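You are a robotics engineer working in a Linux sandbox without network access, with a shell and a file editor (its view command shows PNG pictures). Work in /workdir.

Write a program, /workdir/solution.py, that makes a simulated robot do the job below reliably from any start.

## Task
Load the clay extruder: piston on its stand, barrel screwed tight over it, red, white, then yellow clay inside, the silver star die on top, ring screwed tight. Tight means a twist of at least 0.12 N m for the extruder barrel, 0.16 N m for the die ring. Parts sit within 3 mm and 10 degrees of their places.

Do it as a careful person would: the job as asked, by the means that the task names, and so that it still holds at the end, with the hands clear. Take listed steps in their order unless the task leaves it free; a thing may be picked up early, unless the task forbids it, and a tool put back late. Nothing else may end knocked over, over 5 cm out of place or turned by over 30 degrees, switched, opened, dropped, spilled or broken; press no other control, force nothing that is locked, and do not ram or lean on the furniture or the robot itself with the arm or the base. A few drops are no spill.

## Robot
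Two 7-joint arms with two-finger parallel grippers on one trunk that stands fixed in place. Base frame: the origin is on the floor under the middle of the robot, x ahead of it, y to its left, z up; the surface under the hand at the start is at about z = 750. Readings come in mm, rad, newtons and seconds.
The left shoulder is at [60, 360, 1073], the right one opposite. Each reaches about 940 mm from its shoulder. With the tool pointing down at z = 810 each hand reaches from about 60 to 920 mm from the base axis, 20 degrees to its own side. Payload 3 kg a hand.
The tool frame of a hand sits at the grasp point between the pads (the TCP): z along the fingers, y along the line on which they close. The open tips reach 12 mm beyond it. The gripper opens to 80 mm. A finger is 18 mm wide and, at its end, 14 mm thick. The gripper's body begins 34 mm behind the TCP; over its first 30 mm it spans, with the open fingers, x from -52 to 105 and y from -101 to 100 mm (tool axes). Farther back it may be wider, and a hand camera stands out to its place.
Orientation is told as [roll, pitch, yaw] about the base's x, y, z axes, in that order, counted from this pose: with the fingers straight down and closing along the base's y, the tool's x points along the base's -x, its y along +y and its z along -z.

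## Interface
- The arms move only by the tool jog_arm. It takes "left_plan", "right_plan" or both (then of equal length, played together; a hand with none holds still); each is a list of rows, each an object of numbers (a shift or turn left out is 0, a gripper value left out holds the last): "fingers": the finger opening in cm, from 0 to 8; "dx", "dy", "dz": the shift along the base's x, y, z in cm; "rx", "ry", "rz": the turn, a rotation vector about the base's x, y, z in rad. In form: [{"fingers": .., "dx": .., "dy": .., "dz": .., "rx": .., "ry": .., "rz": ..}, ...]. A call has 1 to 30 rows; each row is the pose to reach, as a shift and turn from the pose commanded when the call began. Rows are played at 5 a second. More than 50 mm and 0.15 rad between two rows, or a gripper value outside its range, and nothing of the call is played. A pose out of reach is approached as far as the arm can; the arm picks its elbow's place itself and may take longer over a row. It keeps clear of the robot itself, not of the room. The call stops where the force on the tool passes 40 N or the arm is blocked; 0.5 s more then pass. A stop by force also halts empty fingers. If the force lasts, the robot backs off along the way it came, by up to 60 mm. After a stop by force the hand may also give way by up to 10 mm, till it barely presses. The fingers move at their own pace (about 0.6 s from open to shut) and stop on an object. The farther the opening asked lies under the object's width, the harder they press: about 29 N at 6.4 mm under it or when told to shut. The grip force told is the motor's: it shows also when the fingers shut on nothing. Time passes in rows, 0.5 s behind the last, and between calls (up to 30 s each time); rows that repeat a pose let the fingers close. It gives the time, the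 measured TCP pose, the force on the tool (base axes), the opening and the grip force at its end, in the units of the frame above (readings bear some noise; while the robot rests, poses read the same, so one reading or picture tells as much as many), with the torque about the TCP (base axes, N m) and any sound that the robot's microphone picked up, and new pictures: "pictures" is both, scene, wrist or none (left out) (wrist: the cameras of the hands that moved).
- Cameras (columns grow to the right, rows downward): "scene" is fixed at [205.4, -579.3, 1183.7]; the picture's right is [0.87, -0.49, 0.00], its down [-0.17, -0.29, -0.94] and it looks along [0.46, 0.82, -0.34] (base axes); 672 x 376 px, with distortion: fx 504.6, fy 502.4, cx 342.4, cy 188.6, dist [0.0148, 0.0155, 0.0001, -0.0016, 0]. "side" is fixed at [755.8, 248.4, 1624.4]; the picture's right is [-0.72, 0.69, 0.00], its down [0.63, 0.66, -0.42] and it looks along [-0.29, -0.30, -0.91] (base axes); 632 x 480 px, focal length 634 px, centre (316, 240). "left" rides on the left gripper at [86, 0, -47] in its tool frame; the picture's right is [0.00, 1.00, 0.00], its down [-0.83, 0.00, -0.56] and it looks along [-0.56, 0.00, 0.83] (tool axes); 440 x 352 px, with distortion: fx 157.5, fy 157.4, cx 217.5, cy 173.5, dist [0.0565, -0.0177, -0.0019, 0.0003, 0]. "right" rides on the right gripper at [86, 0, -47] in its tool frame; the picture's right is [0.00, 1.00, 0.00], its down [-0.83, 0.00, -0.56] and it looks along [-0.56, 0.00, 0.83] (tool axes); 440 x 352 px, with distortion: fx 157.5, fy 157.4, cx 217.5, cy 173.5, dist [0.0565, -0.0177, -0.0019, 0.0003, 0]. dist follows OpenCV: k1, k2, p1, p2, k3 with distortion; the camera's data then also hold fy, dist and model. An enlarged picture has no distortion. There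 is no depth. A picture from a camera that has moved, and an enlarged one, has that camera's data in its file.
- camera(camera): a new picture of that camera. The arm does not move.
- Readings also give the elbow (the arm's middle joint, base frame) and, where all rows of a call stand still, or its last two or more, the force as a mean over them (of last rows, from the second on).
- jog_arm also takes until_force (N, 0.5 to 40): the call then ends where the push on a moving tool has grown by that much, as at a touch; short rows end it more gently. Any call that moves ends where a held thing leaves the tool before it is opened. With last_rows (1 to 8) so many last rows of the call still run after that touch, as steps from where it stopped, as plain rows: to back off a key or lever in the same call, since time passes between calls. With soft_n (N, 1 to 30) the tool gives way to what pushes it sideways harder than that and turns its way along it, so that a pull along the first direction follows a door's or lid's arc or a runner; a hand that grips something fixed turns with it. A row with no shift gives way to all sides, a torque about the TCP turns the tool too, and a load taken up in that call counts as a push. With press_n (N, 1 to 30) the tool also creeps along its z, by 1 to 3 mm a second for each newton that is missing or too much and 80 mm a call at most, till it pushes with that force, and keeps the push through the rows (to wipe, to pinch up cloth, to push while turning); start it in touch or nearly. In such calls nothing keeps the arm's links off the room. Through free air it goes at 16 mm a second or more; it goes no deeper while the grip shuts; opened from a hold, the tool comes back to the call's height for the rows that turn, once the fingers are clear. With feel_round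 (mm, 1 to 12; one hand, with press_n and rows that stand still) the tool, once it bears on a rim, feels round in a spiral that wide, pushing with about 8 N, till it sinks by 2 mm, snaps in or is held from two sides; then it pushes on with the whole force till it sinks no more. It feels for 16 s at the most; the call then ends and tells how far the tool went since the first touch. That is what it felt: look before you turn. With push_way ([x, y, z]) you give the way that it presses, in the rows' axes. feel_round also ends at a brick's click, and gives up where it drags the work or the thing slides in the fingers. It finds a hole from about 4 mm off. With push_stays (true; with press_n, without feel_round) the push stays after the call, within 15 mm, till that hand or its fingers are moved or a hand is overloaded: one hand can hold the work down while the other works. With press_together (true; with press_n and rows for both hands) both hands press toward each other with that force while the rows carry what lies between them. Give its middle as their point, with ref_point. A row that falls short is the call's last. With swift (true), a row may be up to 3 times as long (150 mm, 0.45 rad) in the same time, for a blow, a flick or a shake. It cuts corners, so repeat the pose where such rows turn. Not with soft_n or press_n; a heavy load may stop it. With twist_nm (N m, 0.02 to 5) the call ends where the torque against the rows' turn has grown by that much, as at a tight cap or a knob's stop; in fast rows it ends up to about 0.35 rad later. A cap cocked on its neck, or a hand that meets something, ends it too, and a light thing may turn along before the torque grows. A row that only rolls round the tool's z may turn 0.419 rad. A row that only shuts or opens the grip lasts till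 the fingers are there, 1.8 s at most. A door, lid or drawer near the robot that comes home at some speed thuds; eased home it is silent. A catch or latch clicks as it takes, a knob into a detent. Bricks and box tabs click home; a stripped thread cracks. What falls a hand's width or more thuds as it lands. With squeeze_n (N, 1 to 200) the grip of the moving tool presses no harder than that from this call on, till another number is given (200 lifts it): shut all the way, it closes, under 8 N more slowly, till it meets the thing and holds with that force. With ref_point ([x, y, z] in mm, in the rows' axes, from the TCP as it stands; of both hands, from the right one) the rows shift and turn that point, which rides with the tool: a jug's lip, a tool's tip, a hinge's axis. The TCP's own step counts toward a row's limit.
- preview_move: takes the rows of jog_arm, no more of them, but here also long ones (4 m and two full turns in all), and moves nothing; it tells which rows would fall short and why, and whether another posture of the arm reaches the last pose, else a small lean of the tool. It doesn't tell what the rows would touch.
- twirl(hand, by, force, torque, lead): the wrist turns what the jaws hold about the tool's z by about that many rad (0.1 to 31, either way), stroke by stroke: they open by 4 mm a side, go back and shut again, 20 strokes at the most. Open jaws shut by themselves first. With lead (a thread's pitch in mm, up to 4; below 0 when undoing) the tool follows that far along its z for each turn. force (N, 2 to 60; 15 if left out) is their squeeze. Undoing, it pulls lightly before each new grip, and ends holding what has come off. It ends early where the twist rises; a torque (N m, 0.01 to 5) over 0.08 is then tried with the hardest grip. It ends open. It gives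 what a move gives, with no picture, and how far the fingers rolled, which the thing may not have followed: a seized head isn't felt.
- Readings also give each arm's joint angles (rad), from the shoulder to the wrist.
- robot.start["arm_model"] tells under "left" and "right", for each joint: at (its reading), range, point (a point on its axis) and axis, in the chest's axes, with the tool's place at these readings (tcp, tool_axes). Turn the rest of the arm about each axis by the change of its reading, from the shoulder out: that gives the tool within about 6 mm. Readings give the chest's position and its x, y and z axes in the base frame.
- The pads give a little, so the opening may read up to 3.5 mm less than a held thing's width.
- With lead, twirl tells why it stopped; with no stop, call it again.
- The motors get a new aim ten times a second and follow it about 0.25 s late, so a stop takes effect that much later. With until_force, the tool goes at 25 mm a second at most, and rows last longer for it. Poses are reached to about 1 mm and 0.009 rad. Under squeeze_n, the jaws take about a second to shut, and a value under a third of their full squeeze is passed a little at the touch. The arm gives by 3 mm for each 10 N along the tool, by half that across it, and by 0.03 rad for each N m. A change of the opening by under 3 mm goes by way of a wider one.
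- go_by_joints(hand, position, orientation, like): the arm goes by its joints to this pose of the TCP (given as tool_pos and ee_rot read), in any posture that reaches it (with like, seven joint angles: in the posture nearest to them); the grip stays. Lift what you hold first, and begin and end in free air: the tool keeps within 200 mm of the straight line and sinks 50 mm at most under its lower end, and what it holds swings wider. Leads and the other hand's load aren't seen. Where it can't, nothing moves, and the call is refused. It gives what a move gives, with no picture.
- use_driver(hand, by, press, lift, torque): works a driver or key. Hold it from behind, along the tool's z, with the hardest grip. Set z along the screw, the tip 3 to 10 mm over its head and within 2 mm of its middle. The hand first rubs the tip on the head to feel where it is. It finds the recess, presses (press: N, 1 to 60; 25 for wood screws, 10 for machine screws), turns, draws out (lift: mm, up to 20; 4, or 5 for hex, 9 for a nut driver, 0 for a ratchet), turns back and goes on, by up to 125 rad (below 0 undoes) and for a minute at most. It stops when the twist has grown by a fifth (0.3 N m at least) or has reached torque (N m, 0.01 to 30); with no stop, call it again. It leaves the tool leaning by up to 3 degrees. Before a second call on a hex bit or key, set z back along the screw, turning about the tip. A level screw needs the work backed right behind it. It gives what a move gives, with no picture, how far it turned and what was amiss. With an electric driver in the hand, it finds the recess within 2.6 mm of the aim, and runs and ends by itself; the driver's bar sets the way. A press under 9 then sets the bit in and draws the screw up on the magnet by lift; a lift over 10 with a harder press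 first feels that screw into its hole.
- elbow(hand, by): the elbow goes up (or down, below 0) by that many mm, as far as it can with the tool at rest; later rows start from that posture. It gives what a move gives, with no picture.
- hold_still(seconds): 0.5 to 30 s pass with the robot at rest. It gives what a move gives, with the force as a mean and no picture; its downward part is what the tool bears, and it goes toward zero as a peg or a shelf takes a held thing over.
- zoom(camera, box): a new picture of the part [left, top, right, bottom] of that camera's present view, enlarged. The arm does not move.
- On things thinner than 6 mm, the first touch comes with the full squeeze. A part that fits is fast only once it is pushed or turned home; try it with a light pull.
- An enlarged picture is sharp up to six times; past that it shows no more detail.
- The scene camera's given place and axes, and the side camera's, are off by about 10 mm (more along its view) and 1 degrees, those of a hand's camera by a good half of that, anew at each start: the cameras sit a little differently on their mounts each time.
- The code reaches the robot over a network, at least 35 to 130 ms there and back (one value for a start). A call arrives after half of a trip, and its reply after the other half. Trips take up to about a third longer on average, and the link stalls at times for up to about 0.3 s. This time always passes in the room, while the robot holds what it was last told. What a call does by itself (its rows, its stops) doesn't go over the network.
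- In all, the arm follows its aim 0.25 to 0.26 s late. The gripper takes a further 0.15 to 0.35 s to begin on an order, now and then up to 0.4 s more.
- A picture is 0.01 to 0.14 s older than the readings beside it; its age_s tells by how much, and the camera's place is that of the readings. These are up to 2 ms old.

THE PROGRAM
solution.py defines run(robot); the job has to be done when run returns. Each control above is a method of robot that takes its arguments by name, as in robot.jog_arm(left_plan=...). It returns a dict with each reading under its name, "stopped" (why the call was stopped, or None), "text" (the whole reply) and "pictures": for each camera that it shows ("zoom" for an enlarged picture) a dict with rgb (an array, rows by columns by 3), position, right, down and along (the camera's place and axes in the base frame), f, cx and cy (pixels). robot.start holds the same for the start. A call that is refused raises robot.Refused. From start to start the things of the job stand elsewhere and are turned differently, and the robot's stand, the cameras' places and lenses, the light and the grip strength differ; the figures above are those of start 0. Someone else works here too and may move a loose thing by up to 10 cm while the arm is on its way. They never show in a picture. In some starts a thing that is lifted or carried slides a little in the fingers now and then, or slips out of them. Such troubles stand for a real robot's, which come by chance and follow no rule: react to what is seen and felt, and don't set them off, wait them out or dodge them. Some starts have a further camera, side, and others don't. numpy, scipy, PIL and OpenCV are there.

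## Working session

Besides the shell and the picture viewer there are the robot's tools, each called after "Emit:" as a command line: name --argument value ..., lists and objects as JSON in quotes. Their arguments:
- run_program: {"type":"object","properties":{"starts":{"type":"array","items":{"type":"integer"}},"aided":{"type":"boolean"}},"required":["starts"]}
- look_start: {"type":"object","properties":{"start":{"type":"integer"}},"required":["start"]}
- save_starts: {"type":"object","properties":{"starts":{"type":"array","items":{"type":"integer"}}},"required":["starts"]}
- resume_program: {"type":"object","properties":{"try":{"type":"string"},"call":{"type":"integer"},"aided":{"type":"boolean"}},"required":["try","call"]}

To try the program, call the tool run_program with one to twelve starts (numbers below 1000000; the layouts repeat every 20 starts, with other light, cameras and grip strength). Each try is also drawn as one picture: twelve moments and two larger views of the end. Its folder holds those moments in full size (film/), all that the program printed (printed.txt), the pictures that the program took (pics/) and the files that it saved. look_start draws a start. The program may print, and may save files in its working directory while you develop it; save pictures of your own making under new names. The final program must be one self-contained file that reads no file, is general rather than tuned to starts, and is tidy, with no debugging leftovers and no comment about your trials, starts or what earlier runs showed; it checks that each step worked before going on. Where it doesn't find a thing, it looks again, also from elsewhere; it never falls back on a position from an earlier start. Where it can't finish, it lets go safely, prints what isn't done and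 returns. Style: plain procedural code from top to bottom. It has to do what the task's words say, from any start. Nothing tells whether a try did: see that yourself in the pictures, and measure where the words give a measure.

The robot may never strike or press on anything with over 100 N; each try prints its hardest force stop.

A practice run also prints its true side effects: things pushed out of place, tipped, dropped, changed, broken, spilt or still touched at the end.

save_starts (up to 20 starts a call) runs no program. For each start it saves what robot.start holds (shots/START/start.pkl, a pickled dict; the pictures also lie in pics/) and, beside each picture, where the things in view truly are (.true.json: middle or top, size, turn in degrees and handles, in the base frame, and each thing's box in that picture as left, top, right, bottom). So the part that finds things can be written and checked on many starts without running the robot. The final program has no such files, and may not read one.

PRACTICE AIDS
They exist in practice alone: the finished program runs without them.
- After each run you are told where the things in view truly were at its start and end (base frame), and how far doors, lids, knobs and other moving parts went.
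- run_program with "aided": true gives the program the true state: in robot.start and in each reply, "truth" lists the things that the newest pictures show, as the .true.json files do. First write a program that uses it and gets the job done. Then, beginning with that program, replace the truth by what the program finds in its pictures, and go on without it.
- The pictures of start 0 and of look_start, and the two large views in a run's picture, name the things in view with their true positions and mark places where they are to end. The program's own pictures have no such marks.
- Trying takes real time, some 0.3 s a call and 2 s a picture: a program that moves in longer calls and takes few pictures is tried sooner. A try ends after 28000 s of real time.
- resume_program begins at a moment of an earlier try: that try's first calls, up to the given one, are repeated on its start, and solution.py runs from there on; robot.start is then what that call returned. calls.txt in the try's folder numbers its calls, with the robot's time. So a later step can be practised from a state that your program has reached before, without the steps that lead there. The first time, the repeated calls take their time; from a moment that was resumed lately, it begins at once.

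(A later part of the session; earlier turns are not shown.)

Emit:
run_program --starts '[1,2,3,4,5,6,7,8,9,10,11,12]' --aided true

```text
start 1: the program ran to its end; ended at 3 s after 5 calls; force stops 0; side effects: none; picture: runs/011_start1/film.png
truly, at the start (base frame, mm): piston middle [605.0, -49.0, 766.0], turned -86.0 degrees; clay slug middle [658.0, -124.0, 767.0], turned -112.0 degrees; clay slug middle [592.0, -124.0, 767.0], turned -20.0 degrees; clay slug middle [606.0, 15.0, 767.0], turned -6.0 degrees; star die middle [678.0, -174.0, 770.0], turned -72.0 degrees; extruder barrel middle [666.0, 84.0, 798.0], turned 104.0 degrees; die ring middle [744.0, 96.0, 766.0], turned -4.0 degrees; square die middle [635.0, -198.0, 770.0], turned -90.0 degrees; extruder stand middle [705.0, -30.0, 809.0], turned -90.0 degrees; clay work board middle [670.0, -30.0, 754.0], turned -90.0 degrees; notebook middle [615.0, 335.0, 756.0], turned 7.0 degrees; scale power key middle [781.0, -374.0, 772.0], slid to -0.0 (shut 0.0, open 2.0)
truly, at the end (base frame, mm): piston middle [605.0, -49.0, 766.0], turned -86.0 degrees; clay slug middle [658.0, -124.0, 767.0], turned -112.0 degrees; clay slug middle [592.0, -124.0, 767.0], turned -20.0 degrees; clay slug middle [606.0, 15.0, 767.0], turned -6.0 degrees; star die middle [678.0, -174.0, 770.0], turned -72.0 degrees; extruder barrel middle [666.0, 84.0, 798.0], turned 104.0 degrees; die ring middle [744.0, 96.0, 766.0], turned -4.0 degrees; square die middle [635.0, -198.0, 770.0], turned -90.0 degrees; extruder stand middle [705.0, -30.0, 809.0], turned -90.0 degrees; clay work board middle [670.0, -30.0, 754.0], turned -90.0 degrees; microfibre cloth middle [865.0, 168.0, 761.0],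 its own corners [[789.0, 251.0, 753.0], [785.0, 241.0, 759.0], [773.0, 236.0, 762.0], [795.0, 252.0, 770.0]], 27% lying open; scale power key middle [781.0, -374.0, 772.0], slid to -0.0 (shut 0.0, open 2.0); notebook middle [615.0, 335.0, 756.0], turned 7.0 degrees; unbaked clay toadstool middle [850.0, 350.0, 782.0], turned -70.0 degrees; baking tile middle [850.0, 350.0, 753.0], turned -87.0 degrees; digital scale middle [848.0, -423.0, 762.0], turned -92.0 degrees
truly, parts that move: scale power key slides from 0 (shut) to 2 (open) mm: -0 at the start, -0 to -0 on the way, -0 at the end
WALL  5.0 2.2

start 2: the program ran to its end; ended at 2 s after 5 calls; force stops 0; side effects: none; picture: runs/011_start2/film.png
truly, at the start (base frame, mm): piston middle [593.0, 148.0, 766.0], turned 100.0 degrees; clay slug middle [676.0, 139.0, 767.0], turned -142.0 degrees; clay slug middle [610.0, 23.0, 767.0], turned -144.0 degrees; clay slug middle [720.0, -151.0, 767.0], turned -83.0 degrees; star die middle [621.0, -83.0, 770.0], turned -16.0 degrees; extruder barrel middle [723.0, 131.0, 798.0], turned -112.0 degrees; die ring middle [609.0, 87.0, 766.0], turned 12.0 degrees; square die middle [635.0, -148.0, 770.0], turned -90.0 degrees; notebook middle [615.0, 385.0, 756.0], turned 7.0 degrees; extruder stand middle [705.0, 20.0, 809.0], turned -90.0 degrees; clay work board middle [670.0, 20.0, 754.0], turned -90.0 degrees; microfibre cloth middle [865.0, 218.0, 761.0], its own corners [[789.0, 301.0, 753.0], [785.0, 291.0, 759.0], [773.0, 286.0, 762.0], [795.0, 302.0, 770.0]], 27% lying open; unbaked clay toadstool middle [850.0, 400.0, 782.0], turned -70.0 degrees; scale power key middle [781.0, -324.0, 772.0], slid to -0.0 (shut 0.0, open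 2.0); baking tile middle [850.0, 400.0, 753.0], turned -87.0 degrees
truly, at the end (base frame, mm): piston middle [593.0, 148.0, 766.0], turned 100.0 degrees; clay slug middle [676.0, 139.0, 767.0], turned -142.0 degrees; clay slug middle [610.0, 23.0, 767.0], turned -144.0 degrees; clay slug middle [720.0, -151.0, 767.0], turned -83.0 degrees; star die middle [621.0, -83.0, 770.0], turned -16.0 degrees; extruder barrel middle [723.0, 131.0, 798.0], turned -112.0 degrees; die ring middle [609.0, 87.0, 766.0], turned 12.0 degrees; square die middle [635.0, -148.0, 770.0], turned -90.0 degrees; extruder stand middle [705.0, 20.0, 809.0], turned -90.0 degrees; microfibre cloth middle [865.0, 218.0, 761.0], its own corners [[789.0, 301.0, 753.0], [785.0, 291.0, 759.0], [773.0, 286.0, 762.0], [795.0, 302.0, 770.0]], 27% lying open; clay work board middle [670.0, 20.0, 754.0], turned -90.0 degrees; scale power key middle [781.0, -324.0, 772.0], slid to -0.0 (shut 0.0, open 2.0); notebook middle [615.0, 385.0, 756.0], turned 7.0 degrees; unbaked clay toadstool middle [850.0, 400.0, 782.0], turned -70.0 degrees; baking tile middle [850.0, 400.0, 753.0], turned -87.0 degrees; digital scale middle [848.0, -373.0, 762.0], turned -92.0 degrees
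truly, parts that move: scale power key slides from 0 (shut) to 2 (open) mm: -0 at the start, -0 to -0 on the way, -0 at the end
WALL  5.4 2.0

start 3: the program ran to its end; ended at 2 s after 5 calls; force stops 0; side effects: none; picture: runs/011_start3/film.png
truly, at the start (base frame, mm): piston middle [606.0, 47.0, 766.0], turned 68.0 degrees; clay slug middle [694.0, -71.0, 767.0], turned -12.0 degrees; clay slug middle [617.0, -11.0, 767.0], turned -164.0 degrees; clay slug middle [622.0, -70.0, 767.0], turned 131.0 degrees; star die middle [727.0, -128.0, 770.0], turned -158.0 degrees; extruder barrel middle [734.0, 170.0, 798.0], turned 36.0 degrees; die ring middle [668.0, 118.0, 766.0], turned 73.0 degrees; square die middle [635.0, -148.0, 770.0], turned -90.0 degrees; scale power key middle [781.0, -324.0, 772.0], slid to -0.0 (shut 0.0, open 2.0); notebook middle [615.0, 385.0, 756.0], turned 7.0 degrees; extruder stand middle [705.0, 20.0, 809.0], turned -90.0 degrees; scale tare key middle [778.0, -418.0, 772.0], slid to -0.0 (shut 0.0, open 2.0); clay work board middle [670.0, 20.0, 754.0], turned -90.0 degrees; digital scale middle [848.0, -373.0, 762.0], turned -92.0 degrees; unbaked clay toadstool middle [850.0, 400.0, 782.0], turned -70.0 degrees; microfibre cloth middle [865.0, 218.0, 761.0], its own corners [[789.0, 301.0, 753.0], [785.0, 291.0, 759.0], [773.0, 286.0, 762.0], [795.0, 302.0, 770.0]], 27% lying open
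truly, at the end (base frame, mm): piston middle [606.0, 47.0, 766.0], turned 68.0 degrees; clay slug middle [694.0, -71.0, 767.0], turned -12.0 degrees; clay slug middle [617.0, -11.0, 767.0], turned -164.0 degrees; clay slug middle [622.0, -70.0, 767.0], turned 131.0 degrees; star die middle [727.0, -128.0, 770.0], turned -158.0 degrees; extruder barrel middle [734.0, 170.0, 798.0], turned 36.0 degrees; die ring middle [668.0, 118.0, 766.0], turned 73.0 degrees; square die middle [635.0, -148.0, 770.0], turned -90.0 degrees; extruder stand middle [705.0, 20.0, 809.0], turned -90.0 degrees; clay work board middle [670.0, 20.0, 754.0], turned -90.0 degrees; microfibre cloth middle [865.0, 218.0, 761.0], its own corners [[789.0, 301.0, 753.0], [785.0, 291.0, 759.0], [773.0, 286.0, 762.0], [795.0, 302.0, 770.0]], 27% lying open; scale power key middle [781.0, -324.0, 772.0], slid to -0.0 (shut 0.0, open 2.0); notebook middle [615.0, 385.0, 756.0], turned 7.0 degrees; unbaked clay toadstool middle [850.0, 400.0, 782.0], turned -70.0 degrees; baking tile middle [850.0, 400.0, 753.0], turned -87.0 degrees; digital scale middle [848.0, -373.0, 762.0], turned -92.0 degrees
truly, parts that move: scale power key slides from 0 (shut) to 2 (open) mm: -0 at the start, -0 to -0 on the way, -0 at the end; scale tare key slides from 0 (shut) to 2 (open) mm: -0 at the start, -0 to -0 on the way, -0 at the end
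WALL  6.7 1.8

start 4: the program ran to its end; ended at 3 s after 5 calls; force stops 0; side effects: none; picture: runs/011_start4/film.png
truly, at the start (base frame, mm): piston middle [595.0, -129.0, 766.0], turned -85.0 degrees; clay slug middle [632.0, -3.0, 767.0], turned 18.0 degrees; clay slug middle [603.0, -45.0, 767.0], turned 32.0 degrees; clay slug middle [621.0, 39.0, 767.0], turned -145.0 degrees; star die middle [729.0, -156.0, 770.0], turned -122.0 degrees; extruder barrel middle [604.0, 103.0, 798.0], turned -85.0 degrees; die ring middle [670.0, 188.0, 766.0], turned -90.0 degrees; square die middle [635.0, -148.0, 770.0], turned -90.0 degrees; notebook middle [615.0, 385.0, 756.0], turned 7.0 degrees; extruder stand middle [705.0, 20.0, 809.0], turned -90.0 degrees; clay work board middle [670.0, 20.0, 754.0], turned -90.0 degrees; scale power key middle [781.0, -324.0, 772.0], slid to -0.0 (shut 0.0, open 2.0)
truly, at the end (base frame, mm): piston middle [595.0, -129.0, 766.0], turned -85.0 degrees; clay slug middle [632.0, -3.0, 767.0], turned 18.0 degrees; clay slug middle [603.0, -45.0, 767.0], turned 32.0 degrees; clay slug middle [621.0, 39.0, 767.0], turned -145.0 degrees; star die middle [729.0, -156.0, 770.0], turned -122.0 degrees; extruder barrel middle [604.0, 103.0, 798.0], turned -85.0 degrees; die ring middle [670.0, 188.0, 766.0], turned -90.0 degrees; square die middle [635.0, -148.0, 770.0], turned -90.0 degrees; extruder stand middle [705.0, 20.0, 809.0], turned -90.0 degrees; clay work board middle [670.0, 20.0, 754.0], turned -90.0 degrees; microfibre cloth middle [865.0, 218.0, 761.0], its own corners [[789.0, 301.0, 753.0], [785.0, 291.0, 759.0], [773.0, 286.0, 762.0], [795.0, 302.0, 770.0]], 27% lying open; scale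 power key middle [781.0, -324.0, 772.0], slid to -0.0 (shut 0.0, open 2.0); notebook middle [615.0, 385.0, 756.0], turned 7.0 degrees; unbaked clay toadstool middle [850.0, 400.0, 782.0], turned -70.0 degrees; baking tile middle [850.0, 400.0, 753.0], turned -87.0 degrees; digital scale middle [848.0, -373.0, 762.0], turned -92.0 degrees
truly, parts that move: scale power key slides from 0 (shut) to 2 (open) mm: -0 at the start, -0 to -0 on the way, -0 at the end
WALL  5.6 2.3

start 5: the program ran to its end; ended at 2 s after 5 calls; force stops 0; side effects: none; picture: runs/011_start5/film.png
truly, at the start (base frame, mm): piston middle [733.0, 173.0, 766.0], turned 6.0 degrees; clay slug middle [738.0, -150.0, 767.0], turned -81.0 degrees; clay slug middle [612.0, 34.0, 767.0], turned 57.0 degrees; clay slug middle [613.0, -7.0, 767.0], turned 9.0 degrees; star die middle [700.0, -148.0, 770.0], turned -90.0 degrees; extruder barrel middle [670.0, 132.0, 798.0], turned 77.0 degrees; die ring middle [607.0, 151.0, 766.0], turned 77.0 degrees; notebook middle [615.0, 385.0, 756.0], turned 7.0 degrees; square die middle [635.0, -148.0, 770.0], turned -90.0 degrees; clay work board middle [670.0, 20.0, 754.0], turned -90.0 degrees; extruder stand middle [705.0, 20.0, 809.0], turned -90.0 degrees
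truly, at the end (base frame, mm): piston middle [733.0, 173.0, 766.0], turned 6.0 degrees; clay slug middle [738.0, -150.0, 767.0], turned -81.0 degrees; clay slug middle [612.0, 34.0, 767.0], turned 57.0 degrees; clay slug middle [613.0, -7.0, 767.0], turned 9.0 degrees; star die middle [700.0, -148.0, 770.0], turned -90.0 degrees; extruder barrel middle [670.0, 132.0, 798.0], turned 77.0 degrees; die ring middle [607.0, 151.0, 766.0], turned 77.0 degrees; square die middle [635.0, -148.0, 770.0], turned -90.0 degrees; extruder stand middle [705.0, 20.0, 809.0], turned -90.0 degrees; microfibre cloth middle [865.0, 218.0, 761.0], its own corners [[789.0, 301.0, 753.0], [785.0, 291.0, 759.0], [773.0, 286.0, 762.0], [795.0, 302.0, 770.0]], 27% lying open; clay work board middle [670.0, 20.0, 754.0], turned -90.0 degrees; scale power key middle [781.0, -324.0, 772.0], slid to -0.0 (shut 0.0, open 2.0); notebook middle [615.0, 385.0, 756.0], turned 7.0 degrees; unbaked clay toadstool middle [850.0, 400.0, 782.0], turned -70.0 degrees; baking tile middle [850.0, 400.0, 753.0], turned -87.0 degrees; digital scale middle [849.0, -373.0, 762.0], turned -92.0 degrees
truly, parts that move: scale power key slides from 0 (shut) to 2 (open) mm: -0 at the start, -0 to -0 on the way, -0 at the end
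WALL  4.7 2.1

start 6: the program ran to its end; ended at 15 s after 11 calls; force stops 0; side effects: none; picture: runs/011_start6/film.png
truly, at the start (base frame, mm): piston middle [683.0, -246.0, 766.0], turned -39.0 degrees; clay slug middle [606.0, -141.0, 767.0], turned -127.0 degrees; clay slug middle [682.0, -195.0, 767.0], turned 69.0 degrees; clay slug middle [600.0, 42.0, 767.0], turned 8.0 degrees; star die middle [618.0, -28.0, 770.0], turned 69.0 degrees; extruder barrel middle [675.0, 31.0, 798.0], turned 40.0 degrees; die ring middle [635.0, 93.0, 766.0], turned 143.0 degrees; square die middle [635.0, -248.0, 770.0], turned -90.0 degrees; notebook middle [615.0, 285.0, 756.0], turned 7.0 degrees; extruder stand middle [705.0, -80.0, 809.0], turned -90.0 degrees; microfibre cloth middle [865.0, 118.0, 761.0], its own corners [[789.0, 201.0, 753.0], [785.0, 191.0, 759.0], [773.0, 186.0, 762.0], [795.0, 202.0, 770.0]], 27% lying open; clay work board middle [670.0, -80.0, 754.0], turned -90.0 degrees; unbaked clay toadstool middle [850.0, 300.0, 782.0], turned -70.0 degrees; baking tile middle [850.0, 300.0, 753.0], turned -87.0 degrees; scale power key middle [781.0, -424.0, 772.0], slid to -0.0 (shut 0.0, open 2.0)
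truly, at the end (base frame, mm): piston middle [683.0, -246.0, 766.0], turned -39.0 degrees; clay slug middle [606.0, -141.0, 767.0], turned -127.0 degrees; clay slug middle [682.0, -195.0, 767.0], turned 69.0 degrees; clay slug middle [600.0, 42.0, 767.0], turned 8.0 degrees; star die middle [618.0, -28.0, 770.0], turned 69.0 degrees; extruder barrel middle [675.0, 31.0, 798.0], turned 40.0 degrees; die ring middle [635.0, 93.0, 766.0], turned 143.0 degrees; square die middle [635.0, -248.0, 770.0], turned -90.0 degrees; extruder stand middle [705.0, -80.0, 809.0], turned -90.0 degrees; clay work board middle [670.0, -80.0, 754.0], turned -90.0 degrees; notebook middle [615.0, 285.0, 756.0], turned 7.0 degrees; microfibre cloth middle [865.0, 118.0, 761.0], its own corners [[789.0, 201.0, 753.0], [785.0, 191.0, 759.0], [773.0, 186.0, 762.0], [795.0, 202.0, 770.0]], 27% lying open; scale power key middle [781.0, -424.0, 772.0], slid to -0.0 (shut 0.0, open 2.0); unbaked clay toadstool middle [850.0, 300.0, 782.0], turned -70.0 degrees; baking tile middle [850.0, 300.0, 753.0], turned -87.0 degrees; digital scale middle [848.0, -473.0, 762.0], turned -92.0 degrees
truly, parts that move: scale power key slides from 0 (shut) to 2 (open) mm: -0 at the start, -0 to -0 on the way, -0 at the end
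 t 6.3 pos [600.1, 101.9, 999.5] rot [0.0, 0.0, 0.0] F [0.8, -0.1, 0.5] M [0.02, 0.01, -0.01] w 79.8 0.0 stopped None
 t 6.3 pos [599.6, -229.0, 1011.6] rot [0.0, -0.899, 1.574] F [0.1, 0.5, 0.3] M [-0.01, -0.01, -0.03] w 80.1 0.0 stopped None
 t 9.7 pos [600.3, 101.1, 1000.9] rot [0.0, 0.004, -1.572] F [-0.2, -0.4, -0.1] M [-0.02, -0.02, -0.01] w 79.8 0.0 stopped None
 t 14.9 pos [599.4, 100.3, 1000.1] rot [0.0, 0.0, 1.256] F [-0.2, 0.9, 0.2] M [0.01, 0.04, -0.01] w 79.8 0.0 stopped None
WALL  17.7 14.9

start 7: the program ran to its end; ended at 2 s after 5 calls; force stops 0; side effects: none; picture: runs/011_start7/film.png
truly, at the start (base frame, mm): piston middle [678.0, 191.0, 766.0], turned -101.0 degrees; clay slug middle [625.0, -22.0, 767.0], turned 25.0 degrees; clay slug middle [742.0, -72.0, 767.0], turned -111.0 degrees; clay slug middle [696.0, -142.0, 767.0], turned 35.0 degrees; star die middle [628.0, 66.0, 770.0], turned 162.0 degrees; extruder barrel middle [660.0, -82.0, 798.0], turned 36.0 degrees; die ring middle [619.0, 188.0, 766.0], turned 25.0 degrees; notebook middle [615.0, 385.0, 756.0], turned 7.0 degrees; square die middle [635.0, -148.0, 770.0], turned -90.0 degrees; clay work board middle [670.0, 20.0, 754.0], turned -90.0 degrees; extruder stand middle [705.0, 20.0, 809.0], turned -90.0 degrees; scale power key middle [781.0, -324.0, 772.0], slid to -0.0 (shut 0.0, open 2.0)
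truly, at the end (base frame, mm): piston middle [678.0, 191.0, 766.0], turned -101.0 degrees; clay slug middle [625.0, -22.0, 767.0], turned 25.0 degrees; clay slug middle [742.0, -72.0, 767.0], turned -111.0 degrees; clay slug middle [696.0, -142.0, 767.0], turned 35.0 degrees; star die middle [628.0, 66.0, 770.0], turned 162.0 degrees; extruder barrel middle [660.0, -82.0, 798.0], turned 36.0 degrees; die ring middle [619.0, 188.0, 766.0], turned 25.0 degrees; square die middle [635.0, -148.0, 770.0], turned -90.0 degrees; extruder stand middle [705.0, 20.0, 809.0], turned -90.0 degrees; clay work board middle [670.0, 20.0, 754.0], turned -90.0 degrees; microfibre cloth middle [865.0, 218.0, 761.0], its own corners [[789.0, 301.0, 753.0], [785.0, 291.0, 759.0], [773.0, 286.0, 762.0], [795.0, 302.0, 770.0]], 27% lying open; scale power key middle [781.0, -324.0, 772.0], slid to -0.0 (shut 0.0, open 2.0); notebook middle [615.0, 385.0, 756.0], turned 7.0 degrees; unbaked clay toadstool middle [850.0, 400.0, 782.0], turned -70.0 degrees; baking tile middle [850.0, 400.0, 753.0], turned -87.0 degrees; digital scale middle [848.0, -373.0, 762.0], turned -92.0 degrees
truly, parts that move: scale power key slides from 0 (shut) to 2 (open) mm: -0 at the start, -0 to -0 on the way, -0 at the end
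WALL  5.7 2.1

start 8: the program ran to its end; ended at 2 s after 5 calls; force stops 0; side effects: none; picture: runs/011_start8/film.png
truly, at the start (base frame, mm): piston middle [593.0, 76.0, 766.0], turned -132.0 degrees; clay slug middle [725.0, -135.0, 767.0], turned -90.0 degrees; clay slug middle [624.0, -86.0, 767.0], turned 104.0 degrees; clay slug middle [595.0, -219.0, 767.0], turned -59.0 degrees; star die middle [742.0, -189.0, 770.0], turned 144.0 degrees; extruder barrel middle [729.0, 95.0, 798.0], turned -22.0 degrees; die ring middle [607.0, -19.0, 766.0], turned -155.0 degrees; square die middle [635.0, -198.0, 770.0], turned -90.0 degrees; notebook middle [615.0, 335.0, 756.0], turned 7.0 degrees; extruder stand middle [705.0, -30.0, 809.0], turned -90.0 degrees; clay work board middle [670.0, -30.0, 754.0], turned -90.0 degrees; microfibre cloth middle [865.0, 168.0, 761.0], its own corners [[789.0, 251.0, 753.0], [785.0, 241.0, 759.0], [773.0, 236.0, 762.0], [795.0, 252.0, 770.0]], 27% lying open
truly, at the end (base frame, mm): piston middle [593.0, 76.0, 766.0], turned -132.0 degrees; clay slug middle [725.0, -135.0, 767.0], turned -90.0 degrees; clay slug middle [624.0, -86.0, 767.0], turned 104.0 degrees; clay slug middle [595.0, -219.0, 767.0], turned -59.0 degrees; star die middle [742.0, -189.0, 770.0], turned 144.0 degrees; extruder barrel middle [729.0, 95.0, 798.0], turned -22.0 degrees; die ring middle [607.0, -19.0, 766.0], turned -155.0 degrees; square die middle [635.0, -198.0, 770.0], turned -90.0 degrees; extruder stand middle [705.0, -30.0, 809.0], turned -90.0 degrees; clay work board middle [670.0, -30.0, 754.0], turned -90.0 degrees; microfibre cloth middle [865.0, 168.0, 761.0], its own corners [[789.0, 251.0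, 753.0], [785.0, 241.0, 759.0], [773.0, 236.0, 762.0], [795.0, 252.0, 770.0]], 27% lying open; scale power key middle [781.0, -374.0, 772.0], slid to -0.0 (shut 0.0, open 2.0); notebook middle [615.0, 335.0, 756.0], turned 7.0 degrees; unbaked clay toadstool middle [850.0, 350.0, 782.0], turned -70.0 degrees; baking tile middle [850.0, 350.0, 753.0], turned -87.0 degrees; digital scale middle [848.0, -423.0, 762.0], turned -92.0 degrees
truly, parts that move: scale power key slides from 0 (shut) to 2 (open) mm: -0 at the start, -0 to -0 on the way, -0 at the end
WALL  5.3 2.1

start 9: the program ran to its end; ended at 3 s after 5 calls; force stops 0; side effects: none; picture: runs/011_start9/film.png
truly, at the start (base frame, mm): piston middle [685.0, -162.0, 766.0], turned -71.0 degrees; clay slug middle [729.0, 141.0, 767.0], turned -3.0 degrees; clay slug middle [683.0, -110.0, 767.0], turned -87.0 degrees; clay slug middle [598.0, -10.0, 767.0], turned 124.0 degrees; star die middle [630.0, -95.0, 770.0], turned 35.0 degrees; extruder barrel middle [602.0, 53.0, 798.0], turned 20.0 degrees; die ring middle [618.0, 200.0, 766.0], turned -115.0 degrees; square die middle [635.0, -148.0, 770.0], turned -90.0 degrees; extruder stand middle [705.0, 20.0, 809.0], turned -90.0 degrees; notebook middle [615.0, 385.0, 756.0], turned 7.0 degrees; clay work board middle [670.0, 20.0, 754.0], turned -90.0 degrees; scale power key middle [781.0, -324.0, 772.0], slid to -0.0 (shut 0.0, open 2.0); microfibre cloth middle [865.0, 218.0, 761.0], its own corners [[789.0, 301.0, 753.0], [785.0, 291.0, 759.0], [773.0, 286.0, 762.0], [795.0, 302.0, 770.0]], 27% lying open; unbaked clay toadstool middle [850.0, 400.0, 782.0], turned -70.0 degrees; scale tare key middle [778.0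, -417.0, 772.0], slid to -0.0 (shut 0.0, open 2.0); baking tile middle [850.0, 400.0, 753.0], turned -87.0 degrees
truly, at the end (base frame, mm): piston middle [685.0, -162.0, 766.0], turned -71.0 degrees; clay slug middle [729.0, 141.0, 767.0], turned -3.0 degrees; clay slug middle [683.0, -110.0, 767.0], turned -87.0 degrees; clay slug middle [598.0, -10.0, 767.0], turned 124.0 degrees; star die middle [630.0, -95.0, 770.0], turned 35.0 degrees; extruder barrel middle [602.0, 53.0, 798.0], turned 20.0 degrees; die ring middle [618.0, 200.0, 766.0], turned -115.0 degrees; square die middle [635.0, -148.0, 770.0], turned -90.0 degrees; extruder stand middle [705.0, 20.0, 809.0], turned -90.0 degrees; clay work board middle [670.0, 20.0, 754.0], turned -90.0 degrees; microfibre cloth middle [865.0, 218.0, 761.0], its own corners [[789.0, 301.0, 753.0], [785.0, 291.0, 759.0], [773.0, 286.0, 762.0], [795.0, 302.0, 770.0]], 27% lying open; scale power key middle [781.0, -324.0, 772.0], slid to -0.0 (shut 0.0, open 2.0); notebook middle [615.0, 385.0, 756.0], turned 7.0 degrees; unbaked clay toadstool middle [850.0, 400.0, 782.0], turned -70.0 degrees; baking tile middle [850.0, 400.0, 753.0], turned -87.0 degrees; digital scale middle [849.0, -373.0, 762.0], turned -92.0 degrees
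truly, parts that move: scale power key slides from 0 (shut) to 2 (open) mm: -0 at the start, -0 to -0 on the way, -0 at the end; scale tare key slides from 0 (shut) to 2 (open) mm: -0 at the start, -0 to -0 on the way, -0 at the end
WALL  4.7 2.2

start 10: the program ran to its end; ended at 2 s after 5 calls; force stops 0; side effects: none; picture: runs/011_start10/film.png
truly, at the start (base frame, mm): piston middle [612.0, 28.0, 766.0], turned 115.0 degrees; clay slug middle [600.0, 88.0, 767.0], turned -79.0 degrees; clay slug middle [664.0, -93.0, 767.0], turned -172.0 degrees; clay slug middle [604.0, -16.0, 767.0], turned 17.0 degrees; star die middle [700.0, -148.0, 770.0], turned -90.0 degrees; extruder barrel middle [665.0, 132.0, 798.0], turned 93.0 degrees; die ring middle [609.0, 195.0, 766.0], turned 97.0 degrees; square die middle [635.0, -148.0, 770.0], turned -90.0 degrees; notebook middle [615.0, 385.0, 756.0], turned 7.0 degrees; scale power key middle [781.0, -324.0, 772.0], slid to -0.0 (shut 0.0, open 2.0); extruder stand middle [705.0, 20.0, 809.0], turned -90.0 degrees; unbaked clay toadstool middle [850.0, 400.0, 782.0], turned -70.0 degrees; clay work board middle [670.0, 20.0, 754.0], turned -90.0 degrees; scale tare key middle [778.0, -418.0, 772.0], slid to -0.0 (shut 0.0, open 2.0); microfibre cloth middle [865.0, 218.0, 761.0], its own corners [[789.0, 301.0, 753.0], [785.0, 291.0, 759.0], [773.0, 286.0, 762.0], [795.0, 302.0, 770.0]], 27% lying open; baking tile middle [850.0, 400.0, 753.0], turned -87.0 degrees
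truly, at the end (base frame, mm): piston middle [612.0, 28.0, 766.0], turned 115.0 degrees; clay slug middle [600.0, 88.0, 767.0], turned -79.0 degrees; clay slug middle [664.0, -93.0, 767.0], turned -172.0 degrees; clay slug middle [604.0, -16.0, 767.0], turned 17.0 degrees; star die middle [700.0, -148.0, 770.0], turned -90.0 degrees; extruder barrel middle [665.0, 132.0, 798.0], turned 93.0 degrees; die ring middle [609.0, 195.0, 766.0], turned 97.0 degrees; square die middle [635.0, -148.0, 770.0], turned -90.0 degrees; extruder stand middle [705.0, 20.0, 809.0], turned -90.0 degrees; clay work board middle [670.0, 20.0, 754.0], turned -90.0 degrees; microfibre cloth middle [865.0, 218.0, 761.0], its own corners [[789.0, 301.0, 753.0], [785.0, 291.0, 759.0], [773.0, 286.0, 762.0], [795.0, 302.0, 770.0]], 27% lying open; scale power key middle [781.0, -324.0, 772.0], slid to -0.0 (shut 0.0, open 2.0); notebook middle [615.0, 385.0, 756.0], turned 7.0 degrees; unbaked clay toadstool middle [850.0, 400.0, 782.0], turned -70.0 degrees; baking tile middle [850.0, 400.0, 753.0], turned -87.0 degrees; digital scale middle [848.0, -373.0, 762.0], turned -92.0 degrees
truly, parts that move: scale power key slides from 0 (shut) to 2 (open) mm: -0 at the start, -0 to -0 on the way, -0 at the end; scale tare key slides from 0 (shut) to 2 (open) mm: -0 at the start, -0 to -0 on the way, -0 at the end
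WALL  4.7 1.9

start 11: the program ran to its end; ended at 3 s after 5 calls; force stops 0; side effects: none; picture: runs/011_start11/film.png
truly, at the start (base frame, mm): piston middle [620.0, 75.0, 766.0], turned -90.0 degrees; clay slug middle [598.0, -119.0, 767.0], turned -127.0 degrees; clay slug middle [610.0, -67.0, 767.0], turned -132.0 degrees; clay slug middle [709.0, -211.0, 767.0], turned -45.0 degrees; star die middle [618.0, 6.0, 770.0], turned -166.0 degrees; extruder barrel middle [733.0, 76.0, 798.0], turned 45.0 degrees; die ring middle [625.0, 119.0, 766.0], turned -2.0 degrees; square die middle [635.0, -198.0, 770.0], turned -90.0 degrees; notebook middle [615.0, 335.0, 756.0], turned 7.0 degrees; extruder stand middle [705.0, -30.0, 809.0], turned -90.0 degrees; clay work board middle [670.0, -30.0, 754.0], turned -90.0 degrees; scale power key middle [781.0, -374.0, 772.0], slid to -0.0 (shut 0.0, open 2.0); unbaked clay toadstool middle [850.0, 350.0, 782.0], turned -70.0 degrees; scale tare key middle [778.0, -468.0, 772.0], slid to -0.0 (shut 0.0, open 2.0)
truly, at the end (base frame, mm): piston middle [620.0, 75.0, 766.0], turned -90.0 degrees; clay slug middle [598.0, -119.0, 767.0], turned -127.0 degrees; clay slug middle [610.0, -67.0, 767.0], turned -132.0 degrees; clay slug middle [709.0, -211.0, 767.0], turned -45.0 degrees; star die middle [618.0, 6.0, 770.0], turned -166.0 degrees; extruder barrel middle [733.0, 76.0, 798.0], turned 45.0 degrees; die ring middle [625.0, 119.0, 766.0], turned -2.0 degrees; square die middle [635.0, -198.0, 770.0], turned -90.0 degrees; extruder stand middle [705.0, -30.0, 809.0], turned -90.0 degrees; clay work board middle [670.0, -30.0, 754.0], turned -90.0 degrees; microfibre cloth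 middle [865.0, 168.0, 761.0], its own corners [[789.0, 251.0, 753.0], [785.0, 241.0, 759.0], [773.0, 236.0, 762.0], [795.0, 252.0, 770.0]], 27% lying open; scale power key middle [781.0, -374.0, 772.0], slid to -0.0 (shut 0.0, open 2.0); notebook middle [615.0, 335.0, 756.0], turned 7.0 degrees; unbaked clay toadstool middle [850.0, 350.0, 782.0], turned -70.0 degrees; baking tile middle [850.0, 350.0, 753.0], turned -87.0 degrees; digital scale middle [848.0, -423.0, 762.0], turned -92.0 degrees
truly, parts that move: scale power key slides from 0 (shut) to 2 (open) mm: -0 at the start, -0 to -0 on the way, -0 at the end; scale tare key slides from 0 (shut) to 2 (open) mm: -0 at the start, -0 to -0 on the way, -0 at the end
WALL  5.4 2.2

start 12: the program ran to its end; ended at 2 s after 5 calls; force stops 0; side effects: none; picture: runs/011_start12/film.png
truly, at the start (base frame, mm): piston middle [629.0, 89.0, 766.0], turned 6.0 degrees; clay slug middle [608.0, -34.0, 767.0], turned -65.0 degrees; clay slug middle [599.0, -103.0, 767.0], turned 167.0 degrees; clay slug middle [622.0, 53.0, 767.0], turned 175.0 degrees; star die middle [738.0, -150.0, 770.0], turned -70.0 degrees; extruder barrel middle [741.0, 83.0, 798.0], turned -170.0 degrees; die ring middle [658.0, -132.0, 766.0], turned 94.0 degrees; square die middle [635.0, -198.0, 770.0], turned -90.0 degrees; scale power key middle [781.0, -374.0, 772.0], slid to -0.0 (shut 0.0, open 2.0); extruder stand middle [705.0, -30.0, 809.0], turned -90.0 degrees; clay work board middle [670.0, -30.0, 754.0], turned -90.0 degrees; scale tare key middle [778.0, -468.0, 772.0], slid to -0.0 (shut 0.0, open 2.0); notebook middle [615.0, 335.0, 756.0], turned 7.0 degrees; digital scale middle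 [848.0, -423.0, 762.0], turned -92.0 degrees; microfibre cloth middle [865.0, 168.0, 761.0], its own corners [[789.0, 251.0, 753.0], [785.0, 241.0, 759.0], [773.0, 236.0, 762.0], [795.0, 252.0, 770.0]], 27% lying open
truly, at the end (base frame, mm): piston middle [629.0, 89.0, 766.0], turned 6.0 degrees; clay slug middle [608.0, -34.0, 767.0], turned -65.0 degrees; clay slug middle [599.0, -103.0, 767.0], turned 167.0 degrees; clay slug middle [622.0, 53.0, 767.0], turned 175.0 degrees; star die middle [738.0, -150.0, 770.0], turned -70.0 degrees; extruder barrel middle [741.0, 83.0, 798.0], turned -170.0 degrees; die ring middle [658.0, -132.0, 766.0], turned 94.0 degrees; square die middle [635.0, -198.0, 770.0], turned -90.0 degrees; extruder stand middle [705.0, -30.0, 809.0], turned -90.0 degrees; clay work board middle [670.0, -30.0, 754.0], turned -90.0 degrees; microfibre cloth middle [865.0, 168.0, 761.0], its own corners [[789.0, 251.0, 753.0], [785.0, 241.0, 759.0], [773.0, 236.0, 762.0], [795.0, 252.0, 770.0]], 27% lying open; scale power key middle [781.0, -374.0, 772.0], slid to -0.0 (shut 0.0, open 2.0); notebook middle [615.0, 335.0, 756.0], turned 7.0 degrees; unbaked clay toadstool middle [850.0, 350.0, 782.0], turned -70.0 degrees; baking tile middle [850.0, 350.0, 753.0], turned -87.0 degrees; digital scale middle [848.0, -423.0, 762.0], turned -92.0 degrees
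truly, parts that move: scale power key slides from 0 (shut) to 2 (open) mm: -0 at the start, -0 to -0 on the way, -0 at the end; scale tare key slides from 0 (shut) to 2 (open) mm: -0 at the start, -0 to -0 on the way, -0 at the end
WALL  4.7 1.7
```

```bash
cd /workdir; grep WALL runs/0[12]*/printed.txt; ls -l --time-style=full-iso runs/ | tail -13
```

```text
runs/010_start0/printed.txt:WALL  180.0 180.6
runs/011_start1/printed.txt:WALL  5.0 2.2
runs/011_start10/printed.txt:WALL  4.7 1.9
runs/011_start11/printed.txt:WALL  5.4 2.2
runs/011_start12/printed.txt:WALL  4.7 1.7
runs/011_start2/printed.txt:WALL  5.4 2.0
runs/011_start3/printed.txt:WALL  6.7 1.8
runs/011_start4/printed.txt:WALL  5.6 2.3
runs/011_start5/printed.txt:WALL  4.7 2.1
runs/011_start6/printed.txt:WALL  17.7 14.9
runs/011_start7/printed.txt:WALL  5.7 2.1
runs/011_start8/printed.txt:WALL  5.3 2.1
runs/011_start9/printed.txt:WALL  4.7 2.2
drwxr-xr-x 4 agent agent 4096 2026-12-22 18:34:36.142585355 +0000 010_start0
drwxr-xr-x 4 agent agent 4096 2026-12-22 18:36:29.266580275 +0000 011_start1
drwxr-xr-x 4 agent agent 4096 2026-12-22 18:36:28.298580318 +0000 011_start10
drwxr-xr-x 4 agent agent 4096 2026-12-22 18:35:49.062582080 +0000 011_start11
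drwxr-xr-x 4 agent agent 4096 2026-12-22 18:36:09.842581147 +0000 011_start12
drwxr-xr-x 4 agent agent 4096 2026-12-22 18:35:47.014582172 +0000 011_start2
drwxr-xr-x 4 agent agent 4096 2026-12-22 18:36:08.338581215 +0000 011_start3
drwxr-xr-x 4 agent agent 4096 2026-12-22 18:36:11.666581065 +0000 011_start4
drwxr-xr-x 4 agent agent 4096 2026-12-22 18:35:47.594582146 +0000 011_start5
drwxr-xr-x 4 agent agent 4096 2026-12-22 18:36:46.850579485 +0000 011_start6
drwxr-xr-x 4 agent agent 4096 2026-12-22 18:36:10.538581116 +0000 011_start7
drwxr-xr-x 4 agent agent 4096 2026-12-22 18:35:50.174582030 +0000 011_start8
drwxr-xr-x 4 agent agent 4096 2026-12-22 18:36:26.366580405 +0000 011_start9
```

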